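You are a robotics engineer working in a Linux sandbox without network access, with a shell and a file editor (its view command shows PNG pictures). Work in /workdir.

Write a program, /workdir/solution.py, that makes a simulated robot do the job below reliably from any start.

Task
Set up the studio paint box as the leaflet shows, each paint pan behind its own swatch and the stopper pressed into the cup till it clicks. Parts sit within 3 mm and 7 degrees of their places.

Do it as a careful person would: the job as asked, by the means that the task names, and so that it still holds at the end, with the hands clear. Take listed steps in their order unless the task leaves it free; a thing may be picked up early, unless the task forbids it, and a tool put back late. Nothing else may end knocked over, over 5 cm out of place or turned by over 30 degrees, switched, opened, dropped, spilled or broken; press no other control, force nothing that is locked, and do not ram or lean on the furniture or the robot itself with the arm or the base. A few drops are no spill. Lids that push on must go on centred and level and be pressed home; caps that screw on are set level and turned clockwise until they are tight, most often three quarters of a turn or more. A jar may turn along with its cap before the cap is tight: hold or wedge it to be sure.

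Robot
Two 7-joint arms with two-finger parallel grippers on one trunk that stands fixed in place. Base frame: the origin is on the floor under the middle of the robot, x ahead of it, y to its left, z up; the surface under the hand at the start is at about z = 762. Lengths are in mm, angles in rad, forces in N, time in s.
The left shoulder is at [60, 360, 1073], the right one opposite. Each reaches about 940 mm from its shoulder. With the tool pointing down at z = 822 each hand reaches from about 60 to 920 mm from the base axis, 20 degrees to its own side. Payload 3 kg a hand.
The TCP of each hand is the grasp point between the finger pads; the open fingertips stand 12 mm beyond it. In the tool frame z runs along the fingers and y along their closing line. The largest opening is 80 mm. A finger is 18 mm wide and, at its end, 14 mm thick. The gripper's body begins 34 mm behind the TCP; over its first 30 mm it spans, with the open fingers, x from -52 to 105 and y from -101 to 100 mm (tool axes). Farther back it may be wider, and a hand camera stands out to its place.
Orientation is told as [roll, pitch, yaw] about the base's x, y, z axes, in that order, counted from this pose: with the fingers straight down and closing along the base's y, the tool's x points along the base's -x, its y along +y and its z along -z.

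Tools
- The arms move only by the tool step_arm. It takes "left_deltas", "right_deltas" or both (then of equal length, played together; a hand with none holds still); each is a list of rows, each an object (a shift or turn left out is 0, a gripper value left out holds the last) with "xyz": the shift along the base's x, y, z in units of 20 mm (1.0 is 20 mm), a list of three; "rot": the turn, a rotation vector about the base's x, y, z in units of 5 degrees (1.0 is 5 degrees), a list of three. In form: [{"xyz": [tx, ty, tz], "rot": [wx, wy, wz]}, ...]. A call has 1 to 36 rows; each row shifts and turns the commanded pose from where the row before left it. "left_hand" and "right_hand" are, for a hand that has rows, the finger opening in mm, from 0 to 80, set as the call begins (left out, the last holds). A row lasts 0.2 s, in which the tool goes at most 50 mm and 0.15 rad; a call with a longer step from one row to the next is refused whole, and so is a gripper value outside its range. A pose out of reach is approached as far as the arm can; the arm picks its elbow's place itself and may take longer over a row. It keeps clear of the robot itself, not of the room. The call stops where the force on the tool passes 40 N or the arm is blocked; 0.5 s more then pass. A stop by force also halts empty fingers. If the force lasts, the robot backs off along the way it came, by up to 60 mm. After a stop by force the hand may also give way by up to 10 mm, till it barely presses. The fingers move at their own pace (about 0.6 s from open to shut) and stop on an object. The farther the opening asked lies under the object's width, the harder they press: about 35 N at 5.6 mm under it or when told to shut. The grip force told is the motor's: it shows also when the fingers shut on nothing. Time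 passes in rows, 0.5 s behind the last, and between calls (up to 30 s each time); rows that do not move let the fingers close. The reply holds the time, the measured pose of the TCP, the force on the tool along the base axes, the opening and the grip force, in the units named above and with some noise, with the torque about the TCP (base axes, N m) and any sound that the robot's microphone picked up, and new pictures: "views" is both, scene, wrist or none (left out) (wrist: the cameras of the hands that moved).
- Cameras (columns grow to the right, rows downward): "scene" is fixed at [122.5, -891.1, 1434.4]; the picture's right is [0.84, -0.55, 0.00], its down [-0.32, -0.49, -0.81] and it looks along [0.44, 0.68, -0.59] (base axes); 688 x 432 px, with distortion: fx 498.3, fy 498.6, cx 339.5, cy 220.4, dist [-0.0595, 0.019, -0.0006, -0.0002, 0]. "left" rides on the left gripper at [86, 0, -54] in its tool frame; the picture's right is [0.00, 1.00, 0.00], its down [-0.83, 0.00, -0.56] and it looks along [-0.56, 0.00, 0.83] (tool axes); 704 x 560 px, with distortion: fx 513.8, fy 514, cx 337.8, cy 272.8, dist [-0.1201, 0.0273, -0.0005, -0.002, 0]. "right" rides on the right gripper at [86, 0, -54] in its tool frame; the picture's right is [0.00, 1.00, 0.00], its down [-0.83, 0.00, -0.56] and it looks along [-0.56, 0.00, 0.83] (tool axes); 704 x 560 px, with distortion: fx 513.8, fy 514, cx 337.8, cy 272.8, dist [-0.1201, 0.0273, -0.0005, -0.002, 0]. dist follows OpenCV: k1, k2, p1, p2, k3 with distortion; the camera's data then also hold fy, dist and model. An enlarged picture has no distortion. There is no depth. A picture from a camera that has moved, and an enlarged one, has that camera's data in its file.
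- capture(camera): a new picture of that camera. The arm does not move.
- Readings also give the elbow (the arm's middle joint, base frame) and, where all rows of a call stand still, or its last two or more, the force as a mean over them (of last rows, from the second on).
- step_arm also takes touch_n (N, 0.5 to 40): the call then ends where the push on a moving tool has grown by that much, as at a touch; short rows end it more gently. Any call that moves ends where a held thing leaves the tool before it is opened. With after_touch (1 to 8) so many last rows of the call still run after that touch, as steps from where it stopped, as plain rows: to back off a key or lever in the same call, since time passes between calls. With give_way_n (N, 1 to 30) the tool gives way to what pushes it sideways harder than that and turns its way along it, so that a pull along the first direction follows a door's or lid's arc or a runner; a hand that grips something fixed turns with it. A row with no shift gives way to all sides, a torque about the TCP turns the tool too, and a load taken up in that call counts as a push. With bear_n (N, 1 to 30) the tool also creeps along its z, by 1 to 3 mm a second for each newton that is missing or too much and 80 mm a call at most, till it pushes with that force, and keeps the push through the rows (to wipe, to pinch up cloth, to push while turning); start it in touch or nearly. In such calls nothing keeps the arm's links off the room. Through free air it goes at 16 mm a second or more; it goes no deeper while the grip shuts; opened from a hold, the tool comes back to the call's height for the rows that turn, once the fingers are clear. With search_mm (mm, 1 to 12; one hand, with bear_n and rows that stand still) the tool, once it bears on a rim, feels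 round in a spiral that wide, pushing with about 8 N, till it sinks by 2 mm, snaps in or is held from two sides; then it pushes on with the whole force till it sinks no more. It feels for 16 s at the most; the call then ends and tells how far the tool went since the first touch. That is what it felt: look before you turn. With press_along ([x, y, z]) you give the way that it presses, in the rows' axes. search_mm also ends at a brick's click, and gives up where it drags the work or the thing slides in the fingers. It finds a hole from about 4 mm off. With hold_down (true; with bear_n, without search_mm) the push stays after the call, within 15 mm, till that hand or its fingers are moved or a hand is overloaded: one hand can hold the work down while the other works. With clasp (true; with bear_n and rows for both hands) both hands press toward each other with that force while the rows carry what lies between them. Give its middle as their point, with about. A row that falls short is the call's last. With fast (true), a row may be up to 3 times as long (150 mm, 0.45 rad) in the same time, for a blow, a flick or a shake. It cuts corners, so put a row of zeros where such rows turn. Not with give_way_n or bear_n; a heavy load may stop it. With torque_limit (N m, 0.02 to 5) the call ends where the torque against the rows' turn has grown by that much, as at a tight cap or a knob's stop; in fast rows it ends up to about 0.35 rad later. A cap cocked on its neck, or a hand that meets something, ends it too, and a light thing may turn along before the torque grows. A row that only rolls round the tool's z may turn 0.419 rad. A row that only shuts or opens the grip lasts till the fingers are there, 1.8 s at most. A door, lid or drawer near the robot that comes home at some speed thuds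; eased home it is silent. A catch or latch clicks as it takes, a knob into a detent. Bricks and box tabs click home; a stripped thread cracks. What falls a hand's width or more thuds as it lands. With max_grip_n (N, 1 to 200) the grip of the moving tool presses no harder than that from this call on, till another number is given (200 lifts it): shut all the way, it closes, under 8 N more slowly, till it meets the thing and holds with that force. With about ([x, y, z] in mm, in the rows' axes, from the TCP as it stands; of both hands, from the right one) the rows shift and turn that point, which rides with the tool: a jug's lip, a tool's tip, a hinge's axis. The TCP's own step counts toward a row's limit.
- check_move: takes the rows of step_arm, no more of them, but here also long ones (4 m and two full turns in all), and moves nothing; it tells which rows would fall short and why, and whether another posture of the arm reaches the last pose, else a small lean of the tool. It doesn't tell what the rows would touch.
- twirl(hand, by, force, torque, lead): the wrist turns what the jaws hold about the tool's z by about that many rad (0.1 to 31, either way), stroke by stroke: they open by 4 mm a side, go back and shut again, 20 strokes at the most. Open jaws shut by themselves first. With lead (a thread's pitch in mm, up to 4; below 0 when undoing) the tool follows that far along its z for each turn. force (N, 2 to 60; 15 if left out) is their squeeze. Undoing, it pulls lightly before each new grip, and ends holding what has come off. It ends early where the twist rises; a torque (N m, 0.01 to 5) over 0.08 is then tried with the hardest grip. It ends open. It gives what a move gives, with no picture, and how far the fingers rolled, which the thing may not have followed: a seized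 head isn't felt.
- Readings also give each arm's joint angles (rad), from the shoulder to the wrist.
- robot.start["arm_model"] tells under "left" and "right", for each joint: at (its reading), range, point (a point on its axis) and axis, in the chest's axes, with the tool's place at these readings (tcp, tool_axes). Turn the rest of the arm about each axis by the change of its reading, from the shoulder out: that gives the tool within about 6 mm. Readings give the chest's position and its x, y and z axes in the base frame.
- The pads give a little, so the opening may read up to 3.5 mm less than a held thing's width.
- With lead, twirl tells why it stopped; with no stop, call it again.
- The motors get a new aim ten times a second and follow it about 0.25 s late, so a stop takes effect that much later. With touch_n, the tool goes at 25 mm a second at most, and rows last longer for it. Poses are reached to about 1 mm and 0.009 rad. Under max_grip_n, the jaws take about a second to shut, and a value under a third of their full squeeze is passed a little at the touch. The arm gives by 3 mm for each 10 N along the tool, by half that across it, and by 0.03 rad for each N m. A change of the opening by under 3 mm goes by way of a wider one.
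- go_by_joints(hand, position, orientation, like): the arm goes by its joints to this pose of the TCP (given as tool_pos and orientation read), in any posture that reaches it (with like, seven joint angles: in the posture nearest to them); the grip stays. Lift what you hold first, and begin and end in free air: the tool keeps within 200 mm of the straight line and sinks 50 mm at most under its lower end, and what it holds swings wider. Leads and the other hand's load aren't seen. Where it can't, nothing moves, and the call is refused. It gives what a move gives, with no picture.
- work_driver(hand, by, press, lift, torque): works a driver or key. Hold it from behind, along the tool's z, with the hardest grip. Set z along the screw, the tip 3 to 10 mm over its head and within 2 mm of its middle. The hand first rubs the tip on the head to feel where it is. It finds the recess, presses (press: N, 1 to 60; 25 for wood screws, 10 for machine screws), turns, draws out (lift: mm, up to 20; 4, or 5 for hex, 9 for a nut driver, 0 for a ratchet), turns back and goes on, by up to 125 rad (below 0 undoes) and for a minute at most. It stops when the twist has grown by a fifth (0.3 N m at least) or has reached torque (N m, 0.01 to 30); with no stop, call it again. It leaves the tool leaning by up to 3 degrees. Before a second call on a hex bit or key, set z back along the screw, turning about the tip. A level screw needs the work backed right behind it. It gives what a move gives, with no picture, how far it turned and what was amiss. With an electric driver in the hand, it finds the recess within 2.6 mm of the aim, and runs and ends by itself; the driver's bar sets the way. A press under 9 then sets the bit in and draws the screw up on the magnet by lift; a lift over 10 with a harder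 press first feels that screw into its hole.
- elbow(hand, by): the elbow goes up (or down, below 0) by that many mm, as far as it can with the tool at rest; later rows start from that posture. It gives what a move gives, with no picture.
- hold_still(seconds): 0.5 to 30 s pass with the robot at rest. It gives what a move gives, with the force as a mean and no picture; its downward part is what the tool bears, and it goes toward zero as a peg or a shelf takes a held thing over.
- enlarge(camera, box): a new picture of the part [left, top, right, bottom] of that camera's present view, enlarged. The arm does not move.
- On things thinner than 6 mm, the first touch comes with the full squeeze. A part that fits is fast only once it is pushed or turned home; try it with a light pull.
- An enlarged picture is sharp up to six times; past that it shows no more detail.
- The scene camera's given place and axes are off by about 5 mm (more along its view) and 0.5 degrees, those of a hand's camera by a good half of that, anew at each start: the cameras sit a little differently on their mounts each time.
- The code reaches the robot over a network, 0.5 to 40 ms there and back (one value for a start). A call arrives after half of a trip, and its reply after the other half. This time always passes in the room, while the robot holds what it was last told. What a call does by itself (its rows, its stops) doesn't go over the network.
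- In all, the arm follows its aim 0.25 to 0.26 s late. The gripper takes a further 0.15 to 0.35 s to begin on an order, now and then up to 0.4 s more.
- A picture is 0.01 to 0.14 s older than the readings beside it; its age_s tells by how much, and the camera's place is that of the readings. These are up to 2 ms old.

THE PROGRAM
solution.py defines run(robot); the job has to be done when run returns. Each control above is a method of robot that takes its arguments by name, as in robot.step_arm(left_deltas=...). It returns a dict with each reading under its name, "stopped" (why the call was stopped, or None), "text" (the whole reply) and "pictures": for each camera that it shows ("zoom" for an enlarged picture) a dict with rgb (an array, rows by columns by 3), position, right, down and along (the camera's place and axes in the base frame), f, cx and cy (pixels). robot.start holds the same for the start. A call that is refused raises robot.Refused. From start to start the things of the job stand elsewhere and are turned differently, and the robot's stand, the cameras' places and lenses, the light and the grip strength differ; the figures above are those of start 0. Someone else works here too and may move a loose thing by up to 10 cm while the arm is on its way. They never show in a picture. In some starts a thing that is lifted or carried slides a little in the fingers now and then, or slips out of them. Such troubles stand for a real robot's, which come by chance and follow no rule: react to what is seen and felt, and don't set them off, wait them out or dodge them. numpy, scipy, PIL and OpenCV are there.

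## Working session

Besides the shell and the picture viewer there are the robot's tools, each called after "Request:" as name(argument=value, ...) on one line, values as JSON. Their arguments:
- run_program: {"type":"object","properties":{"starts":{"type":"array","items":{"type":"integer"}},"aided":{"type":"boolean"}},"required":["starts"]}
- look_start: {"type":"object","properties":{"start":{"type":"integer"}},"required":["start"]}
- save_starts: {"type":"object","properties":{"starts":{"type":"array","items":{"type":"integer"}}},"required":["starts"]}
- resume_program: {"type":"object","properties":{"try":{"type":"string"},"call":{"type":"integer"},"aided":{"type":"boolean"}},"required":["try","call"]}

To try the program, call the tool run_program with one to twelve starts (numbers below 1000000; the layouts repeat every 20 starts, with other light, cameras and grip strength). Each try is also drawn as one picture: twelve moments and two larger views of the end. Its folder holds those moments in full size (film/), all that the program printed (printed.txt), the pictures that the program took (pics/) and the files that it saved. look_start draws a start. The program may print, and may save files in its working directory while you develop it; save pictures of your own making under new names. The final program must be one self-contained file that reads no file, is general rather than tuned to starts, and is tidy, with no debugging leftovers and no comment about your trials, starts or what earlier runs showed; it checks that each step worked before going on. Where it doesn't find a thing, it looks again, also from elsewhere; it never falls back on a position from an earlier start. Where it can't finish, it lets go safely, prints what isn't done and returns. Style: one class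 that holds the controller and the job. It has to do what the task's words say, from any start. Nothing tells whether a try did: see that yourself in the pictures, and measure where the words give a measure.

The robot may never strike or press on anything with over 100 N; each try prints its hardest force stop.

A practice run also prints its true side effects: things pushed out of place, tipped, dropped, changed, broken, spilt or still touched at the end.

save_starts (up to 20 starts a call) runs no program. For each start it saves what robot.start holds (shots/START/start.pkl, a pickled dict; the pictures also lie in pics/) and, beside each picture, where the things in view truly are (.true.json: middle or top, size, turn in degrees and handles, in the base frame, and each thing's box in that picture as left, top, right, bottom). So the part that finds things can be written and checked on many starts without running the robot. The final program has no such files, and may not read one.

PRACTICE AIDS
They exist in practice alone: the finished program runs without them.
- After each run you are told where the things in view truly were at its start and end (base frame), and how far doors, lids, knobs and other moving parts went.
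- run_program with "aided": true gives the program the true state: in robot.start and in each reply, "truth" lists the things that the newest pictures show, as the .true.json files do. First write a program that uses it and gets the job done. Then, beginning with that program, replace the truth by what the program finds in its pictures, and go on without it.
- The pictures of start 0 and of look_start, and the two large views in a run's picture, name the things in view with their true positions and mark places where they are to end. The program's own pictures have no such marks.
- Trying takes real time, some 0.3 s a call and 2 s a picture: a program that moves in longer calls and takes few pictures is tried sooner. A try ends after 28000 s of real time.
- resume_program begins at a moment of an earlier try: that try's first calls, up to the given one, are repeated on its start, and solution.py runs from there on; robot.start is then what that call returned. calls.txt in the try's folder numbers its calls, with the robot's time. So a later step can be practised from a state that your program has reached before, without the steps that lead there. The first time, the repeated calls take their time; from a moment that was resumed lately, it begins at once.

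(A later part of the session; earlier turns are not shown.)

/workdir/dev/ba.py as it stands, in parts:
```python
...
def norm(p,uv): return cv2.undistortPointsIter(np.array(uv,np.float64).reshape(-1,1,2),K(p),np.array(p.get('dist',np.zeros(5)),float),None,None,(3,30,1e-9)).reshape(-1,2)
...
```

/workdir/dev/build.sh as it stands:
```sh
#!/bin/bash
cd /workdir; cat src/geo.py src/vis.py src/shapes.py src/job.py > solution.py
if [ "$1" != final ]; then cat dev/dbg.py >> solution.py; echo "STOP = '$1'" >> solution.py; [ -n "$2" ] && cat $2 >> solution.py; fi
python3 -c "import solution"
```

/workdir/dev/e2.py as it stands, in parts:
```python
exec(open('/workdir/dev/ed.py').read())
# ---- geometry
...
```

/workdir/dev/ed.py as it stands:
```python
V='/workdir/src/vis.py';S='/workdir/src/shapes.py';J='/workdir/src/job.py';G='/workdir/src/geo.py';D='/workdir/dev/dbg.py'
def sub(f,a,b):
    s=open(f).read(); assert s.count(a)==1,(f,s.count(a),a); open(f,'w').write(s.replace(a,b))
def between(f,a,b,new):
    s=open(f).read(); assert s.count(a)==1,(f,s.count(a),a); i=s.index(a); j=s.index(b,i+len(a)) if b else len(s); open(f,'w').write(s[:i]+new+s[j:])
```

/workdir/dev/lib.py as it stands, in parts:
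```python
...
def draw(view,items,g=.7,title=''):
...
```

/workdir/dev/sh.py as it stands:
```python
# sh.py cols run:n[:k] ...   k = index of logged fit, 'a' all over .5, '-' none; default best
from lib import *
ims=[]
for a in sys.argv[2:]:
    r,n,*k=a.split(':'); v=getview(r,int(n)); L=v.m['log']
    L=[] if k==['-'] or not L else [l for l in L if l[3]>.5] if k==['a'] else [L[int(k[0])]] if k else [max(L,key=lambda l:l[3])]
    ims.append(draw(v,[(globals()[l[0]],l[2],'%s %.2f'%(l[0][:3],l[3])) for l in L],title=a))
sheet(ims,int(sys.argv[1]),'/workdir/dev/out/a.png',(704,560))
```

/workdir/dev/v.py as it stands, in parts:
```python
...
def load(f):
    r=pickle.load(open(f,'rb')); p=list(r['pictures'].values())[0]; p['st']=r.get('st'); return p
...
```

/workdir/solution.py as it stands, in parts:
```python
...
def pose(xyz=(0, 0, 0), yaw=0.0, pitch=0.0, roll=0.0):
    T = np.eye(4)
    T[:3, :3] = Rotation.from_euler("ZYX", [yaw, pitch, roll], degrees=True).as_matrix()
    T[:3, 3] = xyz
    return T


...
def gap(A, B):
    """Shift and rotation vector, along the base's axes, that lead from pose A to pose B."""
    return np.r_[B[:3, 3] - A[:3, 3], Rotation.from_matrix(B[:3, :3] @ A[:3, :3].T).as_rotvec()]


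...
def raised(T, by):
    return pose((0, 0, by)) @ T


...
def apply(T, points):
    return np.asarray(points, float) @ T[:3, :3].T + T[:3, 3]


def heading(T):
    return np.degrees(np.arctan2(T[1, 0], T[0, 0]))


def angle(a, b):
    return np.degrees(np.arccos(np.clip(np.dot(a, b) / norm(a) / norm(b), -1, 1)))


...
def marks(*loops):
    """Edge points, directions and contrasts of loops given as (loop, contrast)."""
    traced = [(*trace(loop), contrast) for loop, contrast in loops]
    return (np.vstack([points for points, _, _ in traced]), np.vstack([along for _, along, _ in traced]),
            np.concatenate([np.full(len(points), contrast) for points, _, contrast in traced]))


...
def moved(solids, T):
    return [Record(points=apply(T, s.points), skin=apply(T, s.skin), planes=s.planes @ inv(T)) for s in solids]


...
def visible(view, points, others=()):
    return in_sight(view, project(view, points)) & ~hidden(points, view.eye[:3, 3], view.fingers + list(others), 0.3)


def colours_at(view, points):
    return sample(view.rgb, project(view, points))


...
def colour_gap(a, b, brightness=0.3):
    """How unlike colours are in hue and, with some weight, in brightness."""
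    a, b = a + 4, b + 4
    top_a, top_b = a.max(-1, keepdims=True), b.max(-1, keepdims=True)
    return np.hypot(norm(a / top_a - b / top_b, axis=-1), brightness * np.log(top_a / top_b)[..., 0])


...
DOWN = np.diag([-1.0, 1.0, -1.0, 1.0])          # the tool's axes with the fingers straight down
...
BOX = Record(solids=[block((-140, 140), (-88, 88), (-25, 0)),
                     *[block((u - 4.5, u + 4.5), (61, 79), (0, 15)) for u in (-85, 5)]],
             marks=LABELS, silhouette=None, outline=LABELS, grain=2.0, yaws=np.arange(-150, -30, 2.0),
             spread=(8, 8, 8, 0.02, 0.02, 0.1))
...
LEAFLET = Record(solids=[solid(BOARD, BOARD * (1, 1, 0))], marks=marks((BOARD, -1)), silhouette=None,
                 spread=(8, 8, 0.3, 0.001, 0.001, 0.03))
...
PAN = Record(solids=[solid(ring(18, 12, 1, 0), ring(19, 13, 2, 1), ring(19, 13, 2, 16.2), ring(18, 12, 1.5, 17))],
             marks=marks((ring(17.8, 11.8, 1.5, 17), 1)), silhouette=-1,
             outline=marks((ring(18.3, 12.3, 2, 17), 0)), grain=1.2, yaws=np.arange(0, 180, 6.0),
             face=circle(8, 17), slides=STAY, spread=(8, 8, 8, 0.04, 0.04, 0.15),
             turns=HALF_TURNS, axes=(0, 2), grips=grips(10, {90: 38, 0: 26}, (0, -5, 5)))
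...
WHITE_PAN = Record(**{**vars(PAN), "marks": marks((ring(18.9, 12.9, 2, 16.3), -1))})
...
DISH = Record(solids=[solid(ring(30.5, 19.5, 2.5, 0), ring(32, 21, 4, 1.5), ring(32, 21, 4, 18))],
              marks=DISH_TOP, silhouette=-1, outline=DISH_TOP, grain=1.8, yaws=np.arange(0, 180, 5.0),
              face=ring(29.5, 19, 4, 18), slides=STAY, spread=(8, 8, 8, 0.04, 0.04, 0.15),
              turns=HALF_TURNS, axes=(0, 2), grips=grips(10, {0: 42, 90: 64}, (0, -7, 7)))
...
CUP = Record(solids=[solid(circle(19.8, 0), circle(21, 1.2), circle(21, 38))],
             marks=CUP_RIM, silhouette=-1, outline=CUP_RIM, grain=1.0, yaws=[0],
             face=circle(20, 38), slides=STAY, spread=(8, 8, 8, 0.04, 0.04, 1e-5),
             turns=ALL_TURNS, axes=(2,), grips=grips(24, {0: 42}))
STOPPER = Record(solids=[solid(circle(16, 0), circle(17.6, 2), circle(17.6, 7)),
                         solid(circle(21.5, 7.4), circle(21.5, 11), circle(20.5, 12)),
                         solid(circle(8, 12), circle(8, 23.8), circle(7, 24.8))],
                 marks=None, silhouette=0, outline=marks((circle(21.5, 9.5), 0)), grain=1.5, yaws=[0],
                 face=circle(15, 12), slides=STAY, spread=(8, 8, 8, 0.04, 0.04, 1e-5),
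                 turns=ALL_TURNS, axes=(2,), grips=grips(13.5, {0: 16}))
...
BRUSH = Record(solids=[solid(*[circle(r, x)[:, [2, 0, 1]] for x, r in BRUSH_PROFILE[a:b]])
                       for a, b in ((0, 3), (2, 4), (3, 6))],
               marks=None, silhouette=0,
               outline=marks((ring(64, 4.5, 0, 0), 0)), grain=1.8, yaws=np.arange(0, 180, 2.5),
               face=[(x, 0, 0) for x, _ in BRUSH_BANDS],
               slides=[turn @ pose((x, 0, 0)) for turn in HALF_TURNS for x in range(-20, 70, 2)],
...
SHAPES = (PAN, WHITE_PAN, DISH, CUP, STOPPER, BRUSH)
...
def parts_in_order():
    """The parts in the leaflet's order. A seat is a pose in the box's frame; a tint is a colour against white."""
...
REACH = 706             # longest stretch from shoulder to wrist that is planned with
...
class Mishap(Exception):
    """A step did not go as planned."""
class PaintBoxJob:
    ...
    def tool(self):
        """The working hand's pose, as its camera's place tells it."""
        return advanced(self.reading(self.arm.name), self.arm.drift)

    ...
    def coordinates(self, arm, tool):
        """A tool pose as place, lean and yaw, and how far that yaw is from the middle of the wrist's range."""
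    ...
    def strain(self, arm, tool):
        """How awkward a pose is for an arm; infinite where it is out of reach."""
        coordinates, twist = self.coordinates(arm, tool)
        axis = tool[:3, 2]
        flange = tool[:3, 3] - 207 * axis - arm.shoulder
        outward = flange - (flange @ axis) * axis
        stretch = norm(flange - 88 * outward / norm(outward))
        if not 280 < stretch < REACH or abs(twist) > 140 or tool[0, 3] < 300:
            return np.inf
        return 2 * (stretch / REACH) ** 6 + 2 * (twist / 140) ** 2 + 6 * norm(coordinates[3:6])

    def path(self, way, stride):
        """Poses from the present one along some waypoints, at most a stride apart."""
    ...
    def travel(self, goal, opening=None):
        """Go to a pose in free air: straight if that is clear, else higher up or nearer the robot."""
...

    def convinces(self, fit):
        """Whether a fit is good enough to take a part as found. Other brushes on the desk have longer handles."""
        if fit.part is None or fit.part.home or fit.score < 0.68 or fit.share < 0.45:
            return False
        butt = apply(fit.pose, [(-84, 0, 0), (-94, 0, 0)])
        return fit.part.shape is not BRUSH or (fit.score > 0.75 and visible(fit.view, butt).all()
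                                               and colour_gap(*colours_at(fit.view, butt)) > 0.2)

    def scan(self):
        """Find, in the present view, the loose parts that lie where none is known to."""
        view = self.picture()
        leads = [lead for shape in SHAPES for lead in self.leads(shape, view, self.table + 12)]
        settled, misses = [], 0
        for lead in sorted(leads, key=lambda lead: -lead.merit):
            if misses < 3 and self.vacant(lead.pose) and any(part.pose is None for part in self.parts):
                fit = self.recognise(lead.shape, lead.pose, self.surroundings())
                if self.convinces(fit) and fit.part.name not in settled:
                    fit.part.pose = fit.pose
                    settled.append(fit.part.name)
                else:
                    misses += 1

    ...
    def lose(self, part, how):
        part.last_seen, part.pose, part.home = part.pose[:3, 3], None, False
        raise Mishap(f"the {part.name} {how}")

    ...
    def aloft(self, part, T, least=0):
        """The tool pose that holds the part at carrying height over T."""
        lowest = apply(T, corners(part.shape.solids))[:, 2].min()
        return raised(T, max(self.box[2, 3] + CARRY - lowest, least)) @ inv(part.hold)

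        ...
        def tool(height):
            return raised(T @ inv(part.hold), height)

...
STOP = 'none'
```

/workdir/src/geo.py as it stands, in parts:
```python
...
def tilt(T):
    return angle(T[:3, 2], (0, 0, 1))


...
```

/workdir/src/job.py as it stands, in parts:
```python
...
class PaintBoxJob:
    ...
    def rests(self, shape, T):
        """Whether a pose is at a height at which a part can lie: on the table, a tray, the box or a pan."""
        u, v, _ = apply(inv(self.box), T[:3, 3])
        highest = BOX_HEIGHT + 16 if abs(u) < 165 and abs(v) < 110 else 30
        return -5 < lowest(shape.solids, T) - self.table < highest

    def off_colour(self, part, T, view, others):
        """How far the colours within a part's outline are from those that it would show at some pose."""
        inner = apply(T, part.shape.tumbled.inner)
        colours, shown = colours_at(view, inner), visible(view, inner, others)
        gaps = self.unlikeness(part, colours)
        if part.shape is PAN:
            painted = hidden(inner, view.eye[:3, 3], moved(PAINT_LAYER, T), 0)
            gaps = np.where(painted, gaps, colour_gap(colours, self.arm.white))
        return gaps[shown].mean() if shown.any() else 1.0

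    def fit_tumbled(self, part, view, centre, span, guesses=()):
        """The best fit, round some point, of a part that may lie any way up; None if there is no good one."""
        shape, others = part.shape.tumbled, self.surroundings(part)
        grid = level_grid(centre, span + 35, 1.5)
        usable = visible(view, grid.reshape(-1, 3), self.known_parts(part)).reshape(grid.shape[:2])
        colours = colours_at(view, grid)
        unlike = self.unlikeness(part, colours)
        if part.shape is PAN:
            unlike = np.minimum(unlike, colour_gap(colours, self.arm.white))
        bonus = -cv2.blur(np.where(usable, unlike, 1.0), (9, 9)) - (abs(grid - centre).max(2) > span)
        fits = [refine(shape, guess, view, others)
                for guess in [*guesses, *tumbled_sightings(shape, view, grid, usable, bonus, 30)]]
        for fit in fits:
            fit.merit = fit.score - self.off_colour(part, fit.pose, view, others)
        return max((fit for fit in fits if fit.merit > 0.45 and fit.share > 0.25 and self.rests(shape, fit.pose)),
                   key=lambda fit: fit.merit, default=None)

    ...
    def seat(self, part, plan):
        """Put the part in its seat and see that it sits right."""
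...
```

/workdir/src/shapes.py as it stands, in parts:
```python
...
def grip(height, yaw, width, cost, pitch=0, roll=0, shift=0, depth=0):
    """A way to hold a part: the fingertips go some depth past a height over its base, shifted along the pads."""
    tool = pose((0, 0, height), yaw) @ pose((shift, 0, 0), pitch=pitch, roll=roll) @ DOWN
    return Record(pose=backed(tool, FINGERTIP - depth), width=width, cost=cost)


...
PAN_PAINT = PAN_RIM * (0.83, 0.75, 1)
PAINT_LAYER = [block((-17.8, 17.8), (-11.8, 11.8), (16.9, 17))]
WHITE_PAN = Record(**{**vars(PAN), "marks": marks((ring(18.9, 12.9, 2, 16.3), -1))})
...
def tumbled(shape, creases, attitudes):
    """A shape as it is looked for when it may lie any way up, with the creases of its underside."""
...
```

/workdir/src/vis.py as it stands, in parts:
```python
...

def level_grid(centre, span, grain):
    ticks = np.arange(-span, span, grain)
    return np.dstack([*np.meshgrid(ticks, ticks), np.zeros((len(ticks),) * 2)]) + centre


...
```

View /workdir/dev/out/a.png

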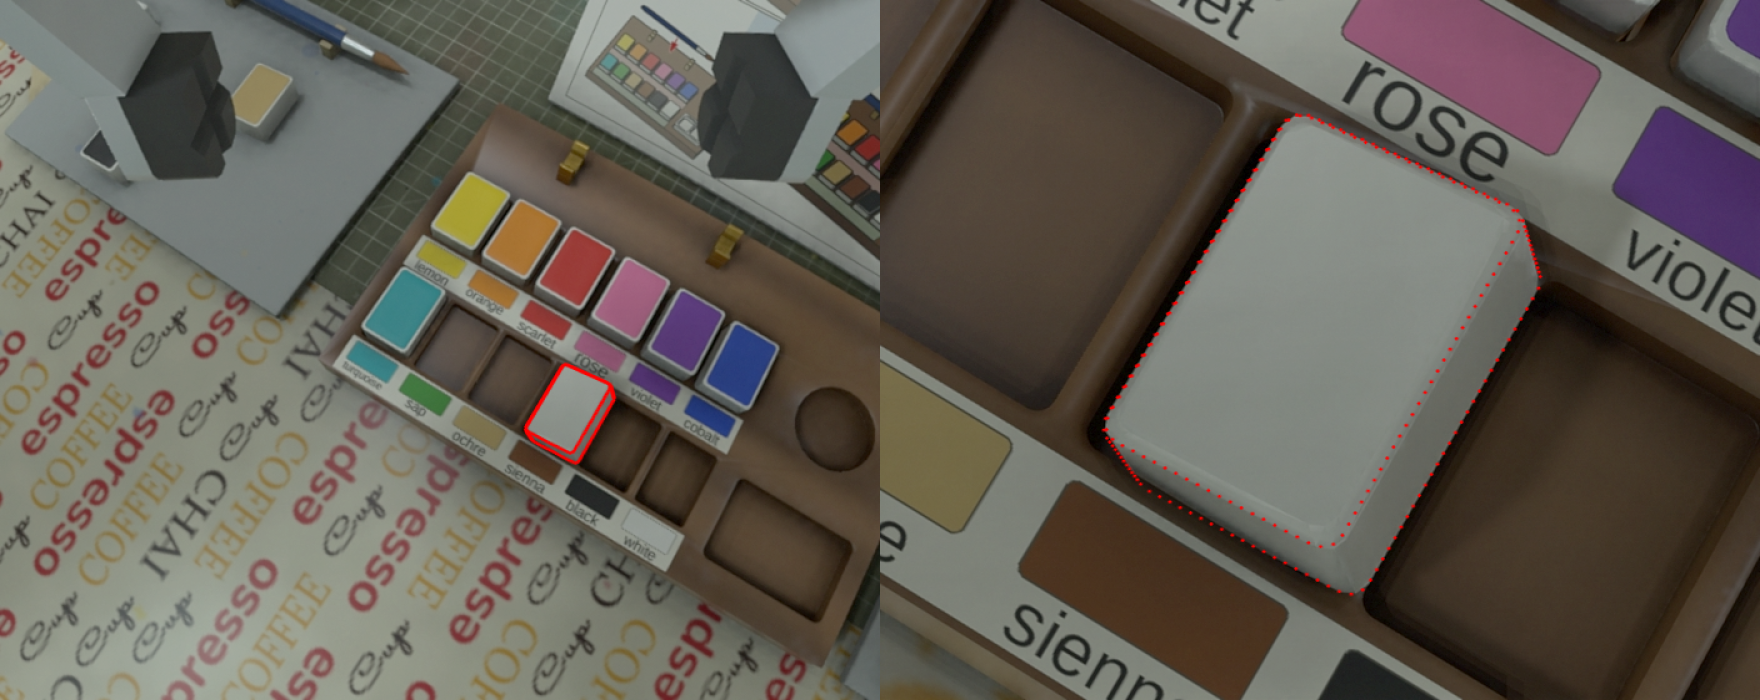

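```bash
cd /workdir; cat > dev/e3.py <<'EOF'
exec(open('/workdir/dev/ed.py').read())
sub(V,'''def level_grid(''','''def shows_seam(view, T, points, along):
    """Whether a thin dark line runs along a good part of some level loop."""
    offsets = np.arange(-1, 1.01, 0.05)[:, None] * np.cross(along, (0, 0, 1))[:, None]
    profile = colours_at(view, apply(T, points[:, None] + offsets)).mean(2)
    dip = (np.minimum(profile[:, :-12], profile[:, 12:]) - profile[:, 6:-6]).max(1)
    return np.mean(dip > 0.015 * profile.mean(1)) > 0.2


def level_grid(''')
sub(S,'''PAINT_LAYER = [''','''PAN_SEAM = PAN.marks[:2]
PAINT_LAYER = [''')
sub(J,'''            gaps = np.where(painted, gaps, colour_gap(colours, self.arm.white))
''','''            gaps = np.where(painted, gaps, colour_gap(colours, self.arm.white))
        elif part.shape is WHITE_PAN and angle(T[:3, 2], view.eye[:3, 3] - T[:3, 3]) < 80:
            gaps += -0.15 if shows_seam(view, T, *PAN_SEAM) else 0.15
''')
sub(J,'''        fits = [refine(shape, guess, view, others)
''','''        fits = [refine(shape, guess, view, others, (2.5, 1.5, 1, 0.7, 0.6))
''')
between(J,'    def convinces(','    def scan(','''    def convinces(self, fit):
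        """Whether a fit is good enough to take a part as found."""
        part = fit.part
        if part is None or part.home or fit.share < 0.45 or not self.rests(part.shape, fit.pose):
            return False
        if fit.score < (0.75 if part.pose is None else 0.85):
            return False
        if part.shape is WHITE_PAN:     # only the seam round its paint tells it from a pan that lies upside down
            return shows_seam(fit.view, fit.pose, *PAN_SEAM)
        if part.shape is BRUSH:         # the other brushes on the desk have longer handles
            butt = apply(fit.pose, [(-84, 0, 0), (-94, 0, 0)])
            return visible(fit.view, butt).all() and colour_gap(*colours_at(fit.view, butt)) > 0.2
        return True

''')
sub(J,'''        if not 280 < stretch < REACH or abs(twist) > 140 or tool[0, 3] < 300:
            return np.inf
        return 2 * (stretch / REACH) ** 6 + 2 * (twist / 140) ** 2 + 6 * norm(coordinates[3:6])''','''        lean = norm(coordinates[3:6])
        if not 280 < stretch < REACH or abs(twist) > min(140, 175 - 110 * lean) or tool[0, 3] < 300:
            return np.inf
        return 2 * (stretch / REACH) ** 6 + 2 * (twist / 140) ** 2 + 6 * lean''')
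EOF
python3 dev/e3.py
cat > dev/dbg.py <<'EOF'


# ================= development wrapper =================
import time, pickle, traceback, builtins
np.set_printoptions(suppress=True, linewidth=200, precision=1)
LOG = open('log.txt', 'w', buffering=1)
def log(*a): builtins.print(*a, file=LOG)
def print(*a):
    log(*a)
    if not str(a[0]).startswith('Trying'): builtins.print(*a)
_refine = refine
NAMES = {id(v): k for k, v in dict(BOX=BOX, LEAFLET=LEAFLET, PAN=PAN, WHITE_PAN=WHITE_PAN, DISH=DISH, CUP=CUP, STOPPER=STOPPER, BRUSH=BRUSH).items()}
NAMES.update({id(s.tumbled): NAMES[id(s)] + '.tumbled' for s in SHAPES if s.tumbled})
def P(T): return '(%.1f %.1f %.1f y%.1f t%.1f)' % (*T[:3, 3], heading(T), angle(T[:3, 2], (0, 0, 1)))
def refine(shape, guess, view, *a, **k):
    f = _refine(shape, guess, view, *a, **k)
    if hasattr(view, 'log'): view.log.append((NAMES[id(shape)], guess, f.pose, f.score, f.share))
    return f
class Counter:
    def __init__(s, robot): s._r = robot; s.n = 0; s.start = robot.start; s.Refused = robot.Refused
    def __getattr__(s, k):
        f = getattr(s._r, k)
        def g(**kw):
            s.n += 1
            return f(**kw)
        return g
class Dev(PaintBoxJob):
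    def __init__(s, robot):
        s.ul = []; s.views = []; s.t0 = time.time(); super().__init__(Counter(robot))
    def say(s, *a): log('[%d t%.0f r%.0f]' % (s.robot.n, s.reply['time'], time.time() - s.t0), *a)
    def step(s, rows, opening=None, **o):
        try: return super().step(rows, opening, **o)
        finally:
            r = s.reply; extra = r.get('heard') or ''
            if (r['stopped'] and 'as much as was asked' not in r['stopped']) or extra or 'bear_n' in o:
                s.say('   step:', (r['stopped'] or '')[:70], extra, P(s.tool @ DOWN), r[s.arm.name + '_contact_force'], s.opening)
    def picture(s, of=None):
        v = super().picture(of); v.log = []; s.last = v
        v.meta = dict(n=s.robot.n, arm=s.arm.name, zoom=of is not None, eye=v.eye, mounted=v.mounted, tool=s.tool, opening=s.opening, log=v.log, box=s.box, drift=s.arm.drift, white=s.arm.white,
                      parts={p.name: p.pose for p in s.parts}, tints=dict(s.arm.tints), leaflet=s.leaflet, table=s.table, best=[])
        s.views.append(v.meta)
        return v
    def best(s):
        l = max(s.last.log, key=lambda l: l[3], default=None)
        return 'none' if l is None else 'fit %s s%.2f v%.2f n%d moved %s' % (P(l[2]), l[3], l[4], len(s.last.log), gap(l[1], l[2])[:3])
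    def see_box(s, v):
        b = s.box; ok = super().see_box(v); s.say('  box', s.arm.name, ok, s.best()); return ok
    def find_leaflet(s):
        try: super().find_leaflet()
        finally: s.say('leaflet', s.best())
    def calibrate(s):
        super().calibrate(); s.say('calibrated', s.arm.name, s.arm.fix[:3, 3].round(2).tolist(), gap(pose(), s.arm.fix)[3:] * 1e3, P(s.box), 'white', s.arm.white)
    def unlikeness(s, part, colours, brightness=0.3):
        u = super().unlikeness(part, colours, brightness); s.ul.append((round(float(np.mean(u)), 2), part.name.split()[0])); return u
    def recognise(s, shape, guess, others):
        s.ul = []; f = super().recognise(shape, guess, others); v = s.last
        s.say('  see', NAMES[id(shape)], f.part and f.part.name, P(f.pose), 's%.2f/%.2f v%.2f' % (v.log[0][3], v.log[1][3], v.log[0][4]), gap(guess, f.pose)[:3], sorted(s.ul)[:2]); return f
    def fit_tumbled(s, part, view, centre, span, *a):
        k = len(view.log); f = super().fit_tumbled(part, view, centre, span, *a)
        view.meta['best'].append((part.name, centre, span, f and f.pose))
        s.say('  tumbled', part.name, 'pic', view.meta['n'], centre[:2], span, f and '%s s%.2f m%.2f v%.2f' % (P(f.pose), f.score, f.merit, f.share), 'top %.2f' % max([l[3] for l in view.log[k:]], default=0)); return f
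    def measure_in_fingers(s, part):
        h = part.hold
        try: super().measure_in_fingers(part)
        finally: s.say('  in fingers', s.best(), 'slid', apply(part.hold @ inv(h), (0, 0, 8)) - (0, 0, 8), np.degrees(gap(h, part.hold)[3:]), 'w', s.opening)
    def scan(s, view):
        s.say('scan', s.arm.name, P(s.tool @ DOWN)); super().scan(view); s.say('  missing', [p.name for p in s.parts if p.pose is None])
    def plan(s, part, *a, **k):
        t = time.time(); p = super().plan(part, *a, **k)
        s.say('  plan', part.name, None if p is None else '%s w%d open %d/%d cost %.1f pick %s put %s %s' % (p.pick.arm.name, p.pick.grip.width, p.pick.opening, p.put.opening, p.cost, P(p.pick.tool @ DOWN), P(p.put.tool @ DOWN), 'RELAY t%.0f' % tilt(p.spot) if p.spot is not None else ''), '%.1fs' % (time.time() - t)); return p
    def set_fingers(s, opening):
        f = s.reply[s.arm.name + '_contact_force']; super().set_fingers(opening)
        if opening == 0: s.say('  shut', s.opening, P(s.tool @ DOWN), f, s.reply[s.arm.name + '_contact_force'])
    def lower(s, part, T):
        r = super().lower(part, T); s.say('  lowered', part.name, 'short %.1f' % r, gap(T, part.pose)[:2], s.reply['stopped'] is not None, s.reply[s.arm.name + '_contact_force']); return r
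    def let_go(s, opening):
        if tilt(s.tool @ DOWN) > 20: s.say('  let go', P(s.load.pose), P(s.tool @ DOWN), s.reply[s.arm.name + '_joint angles'])
        super().let_go(opening)
    def settle(s, goal, within):
        n = s.robot.n
        try: super().settle(goal, within)
        finally:
            e = gap(s.tool, goal)
            if s.robot.n - n > 3: s.say('  settle', s.robot.n - n, e[:3], np.degrees(e[3:]))
    def sits_right(s, part):
        ok = super().sits_right(part); s.say('  SEAT', part.name, ok, apply(inv(s.box), part.pose[:3, 3]) - part.seat[:3, 3]); return ok
    def bring_home(s, part):
        s.say('==', part.name)
        if STOP == part.name: raise Mishap('dev stop')
        super().bring_home(part)
def run(robot):
    job = Dev(robot)
    try: job.run()
    except Exception: print(traceback.format_exc())
    job.say('end'); pickle.dump(job.views, open('views.pkl', 'wb'))
EOF
cat > dev/drop.py <<'EOF'
# practice only: lets parts go on the way, to exercise the recovery
ROUGH, SHARE = 0.6, 0.55
Base = Dev
class Dev(Base):
    def __init__(s, robot):
        super().__init__(robot); s.rng = np.random.default_rng(int(abs(sum(robot.start['right_tool_pos']) * 1000) + time.time()) % 2**31); s.dropped = set(); s.aims = 0
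    def check_box(s, part, turn):
        if part.name in s.dropped or s.rng.random() > (SHARE if 'pan' in part.name and 'white' not in part.name else 1):
            s.dropped.add(part.name); return super().check_box(part, turn)
        s.dropped.add(part.name)
        goal = s.aloft(part, s.box @ part.seat @ turn, 20)
        poses = [s.tool] + s.path([goal], 30)
        k = int(s.rng.integers(len(poses) // 3, len(poses))); rough = s.rng.random() < ROUGH and part.shape is not BRUSH
        here = poses[k]; d = (poses[min(k + 1, len(poses) - 1)][:3, 3] - here[:3, 3])
        if rough:
            tilted = raised(here, s.rng.uniform(10, 30)) @ pose(pitch=s.rng.uniform(30, 45))
            if s.strain(s.arm, tilted) < np.inf: here = tilted
            else: here = raised(here, 25)
        s.travel(here)
        s.load = None; s.say('DROP', part.name, 'rough' if rough else 'plain', P(part.pose), d)
        s.step([{'xyz': (d / 20).tolist()}] * 3, min(80, part.width + 25))
        part.pose = s.tool @ part.hold; s.aims = 0
        s.lose(part, 'was dropped')
    def aim(s, *a, **k):
        s.aims += 1
        if s.dropped and s.aims > 5 and any(p.pose is None for p in s.parts): return False
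        return super().aim(*a, **k)
    def transfer(s, *a, **k):
        s.aims = 0; return super().transfer(*a, **k)
    def bring_home(s, part):
        try: super().bring_home(part)
        except Mishap as e:
            print('GIVEN UP', e); s.parts = [p for p in s.parts if p is not part]
            if part.pose is not None: s.ghosts = getattr(s, 'ghosts', []) + moved(part.shape.solids, part.pose)
    def known_parts(s, *but): return super().known_parts(*but) + getattr(s, 'ghosts', [])
EOF
python3 - <<'EOF'
s=open('/workdir/dev/sh.py').read()
s=s.replace("    ims.append(draw(v,[(globals()[l[0]]","    if k==['b']: L=[(NM[n0]+'.tumbled',None,T,0) for n0,_,_,T in v.m['best'] if T is not None]\n    ims.append(draw(v,[(eval(l[0])").replace("L=[] if k==['-'] or not L","L=[] if k in (['-'],['b']) or not L").replace("ims=[]","ims=[]\nNM={p.name:[k for k in ('PAN','WHITE_PAN','DISH','CUP','STOPPER','BRUSH') if globals()[k] is p.shape][0] for p in parts_in_order()}")
open('/workdir/dev/sh.py','w').write(s)
EOF
bash dev/build.sh none dev/drop.py; rm -f log.txt; python3 -m pyflakes solution.py 2>/dev/null | head; cd dev; python3 t22.py | cut -c1-210 | sed -n '1p;5p;11,21p'
```

```text
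dish (842.8 -558.8 761.4 y86.2 t0.0) right w42 open 54/54 cost 20.1 pick (841.4 -558.7 781.3 y86.2 t7.0) put (495.2 -387.3 778.5 y30.0 t7.0) RELAY (495.9 -388.5 758.6 y-150.0 t0.0) 0.8s
dish (838.8 -555.5 765.5 y158.0 t6.3) right w42 open 54/54 cost 48.2 pick (816.9 -547.1 790.9 y-20.7 t24.5) put (541.8 -409.7 782.9 y27.7 t30.7) RELAY (564.0 -396.5 760.1 y-152.3 t0.0) 0.8s
green pan (512.7 -123.3 799.3 y-178.4 t160.6) right w26 open 38/38 cost 29.6 pick (524.4 -123.0 801.7 y1.6 t40.6) put (420.3 -97.9 790.6 y61.3 t30.0) RELAY (419.6 -99.3 778.7 y61.3 t90.0) 2.1s
green pan (420.0 -100.0 776.7 y20.0 t180.0) right w38 open 50/50 cost 28.2 pick (416.7 -90.9 777.9 y110.0 t45.0) put (419.5 -98.0 786.1 y91.3 t30.0) RELAY (419.6 -99.3 776.4 y1.3 t105.0) 2.0s
green pan (420.0 -100.0 772.7 y20.0 t90.0) left w38 open 46/50 cost 37.5 pick (426.9 -119.1 784.5 y-70.0 t45.0) put (419.4 -93.2 785.3 y-88.7 t30.0) RELAY (419.6 -99.3 762.6 y1.3 t15.0) 0.9s
green pan (420.0 -100.0 778.7 y26.6 t90.0) right w26 open 38/38 cost 25.9 pick (434.4 -94.7 790.6 y20.0 t30.0) put (418.3 -101.6 787.6 y61.3 t30.0) RELAY (419.6 -99.3 768.4 y61.3 t30.0) 2.4s
green pan (512.7 -123.3 779.3 y1.6 t20.0) right w26 open 38/38 cost 6.3 pick (510.0 -123.4 801.4 y1.6 t20.0) put (418.1 -145.1 781.4 y121.3 t0.0) RELAY (420.7 -149.3 759.7 y-58.7 t0.0) 1.4s
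dish (420.0 -100.0 777.7 y20.0 t180.0) left w42 open 54/54 cost 36.3 pick (408.9 -104.0 780.5 y-160.0 t45.0) put (419.5 -96.5 803.5 y-88.7 t45.0) RELAY (419.6 -99.3 791.7 y-88.7 t90.0) 0.7s
dish (420.0 -100.0 780.7 y20.0 t90.0) right w64 open 72/76 cost 31.5 pick (421.6 -104.4 796.8 y110.0 t15.0) put (372.6 -146.9 793.4 y61.3 t45.0) RELAY (370.7 -150.5 777.1 y-28.7 t60.0) 3.0s
cup (420.0 -100.0 797.7 y20.0 t180.0) right w42 open 54/54 cost 28.1 pick (419.5 -102.8 783.6 y80.0 t30.0) put (419.9 -113.7 788.9 y91.3 t45.0) RELAY (419.6 -99.3 789.8 y91.3 t105.0) 1.5s
cup (420.0 -100.0 780.7 y20.0 t90.0) left w42 open 50/54 cost 33.9 pick (426.9 -122.0 784.6 y-55.5 t46.9) put (419.6 -101.4 788.1 y-88.7 t30.0) RELAY (419.6 -99.3 764.8 y-88.7 t15.0) 0.6s
stopper (420.0 -100.0 782.7 y20.0 t136.0) right w43 open 51/55 cost 31.0 pick (421.8 -109.9 781.5 y105.5 t33.5) put (419.6 -102.8 784.1 y91.3 t45.0) RELAY (419.6 -99.3 774.6 y-88.7 t60.0) 1.6s
stopper (420.0 -100.0 784.5 y20.0 t180.0) right w43 open 55/55 cost 28.1 pick (419.4 -103.3 780.8 y80.0 t30.0) put (419.7 -103.8 785.6 y91.3 t45.0) RELAY (419.6 -99.3 783.3 y91.3 t105.0) 1.9s
```

```bash
cd /workdir; python3 - <<'EOF'
exec(open('/workdir/dev/ed.py').read())
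sub(D,'''            return f(**kw)
''','''            r = f(**kw)
            if r.get('truth'): s.truth = r['truth']
            return r
''')
sub(D,"s._r = robot; s.n = 0;","s._r = robot; s.n = 0; s.truth = [];")
sub(D,"default=0)); return f\n    def measure_in","default=0), s.true(part, f)); return f\n    def true(s, part, f):\n        things = s.robot.truth['things'] if isinstance(s.robot.truth, dict) else s.robot.truth\n        t = [t for t in things if part.name.split()[0] in t['name'] and ('pan' in t['name']) == ('pan' in part.name) and not (part.name == 'cup' and 'stopper' in t['name'])]\n        if not t: return ''\n        return 'TRUE %s t%s %s' % (t[0]['centre'], t[0].get('tilt'), '' if f is None else apply(f.pose, part.shape.tumbled.middle) - t[0]['centre'])\n    def measure_in")
EOF
bash dev/build.sh none dev/drop.py; rm -f log.txt; python3 -c "
import json,glob
print([t['name'] for t in json.load(open(glob.glob('shots/0/pics/*scene*.true.json')[0]))['things']][13:])"
```

```text
['mixing dish', 'water cup', 'studio paintbrush']
```

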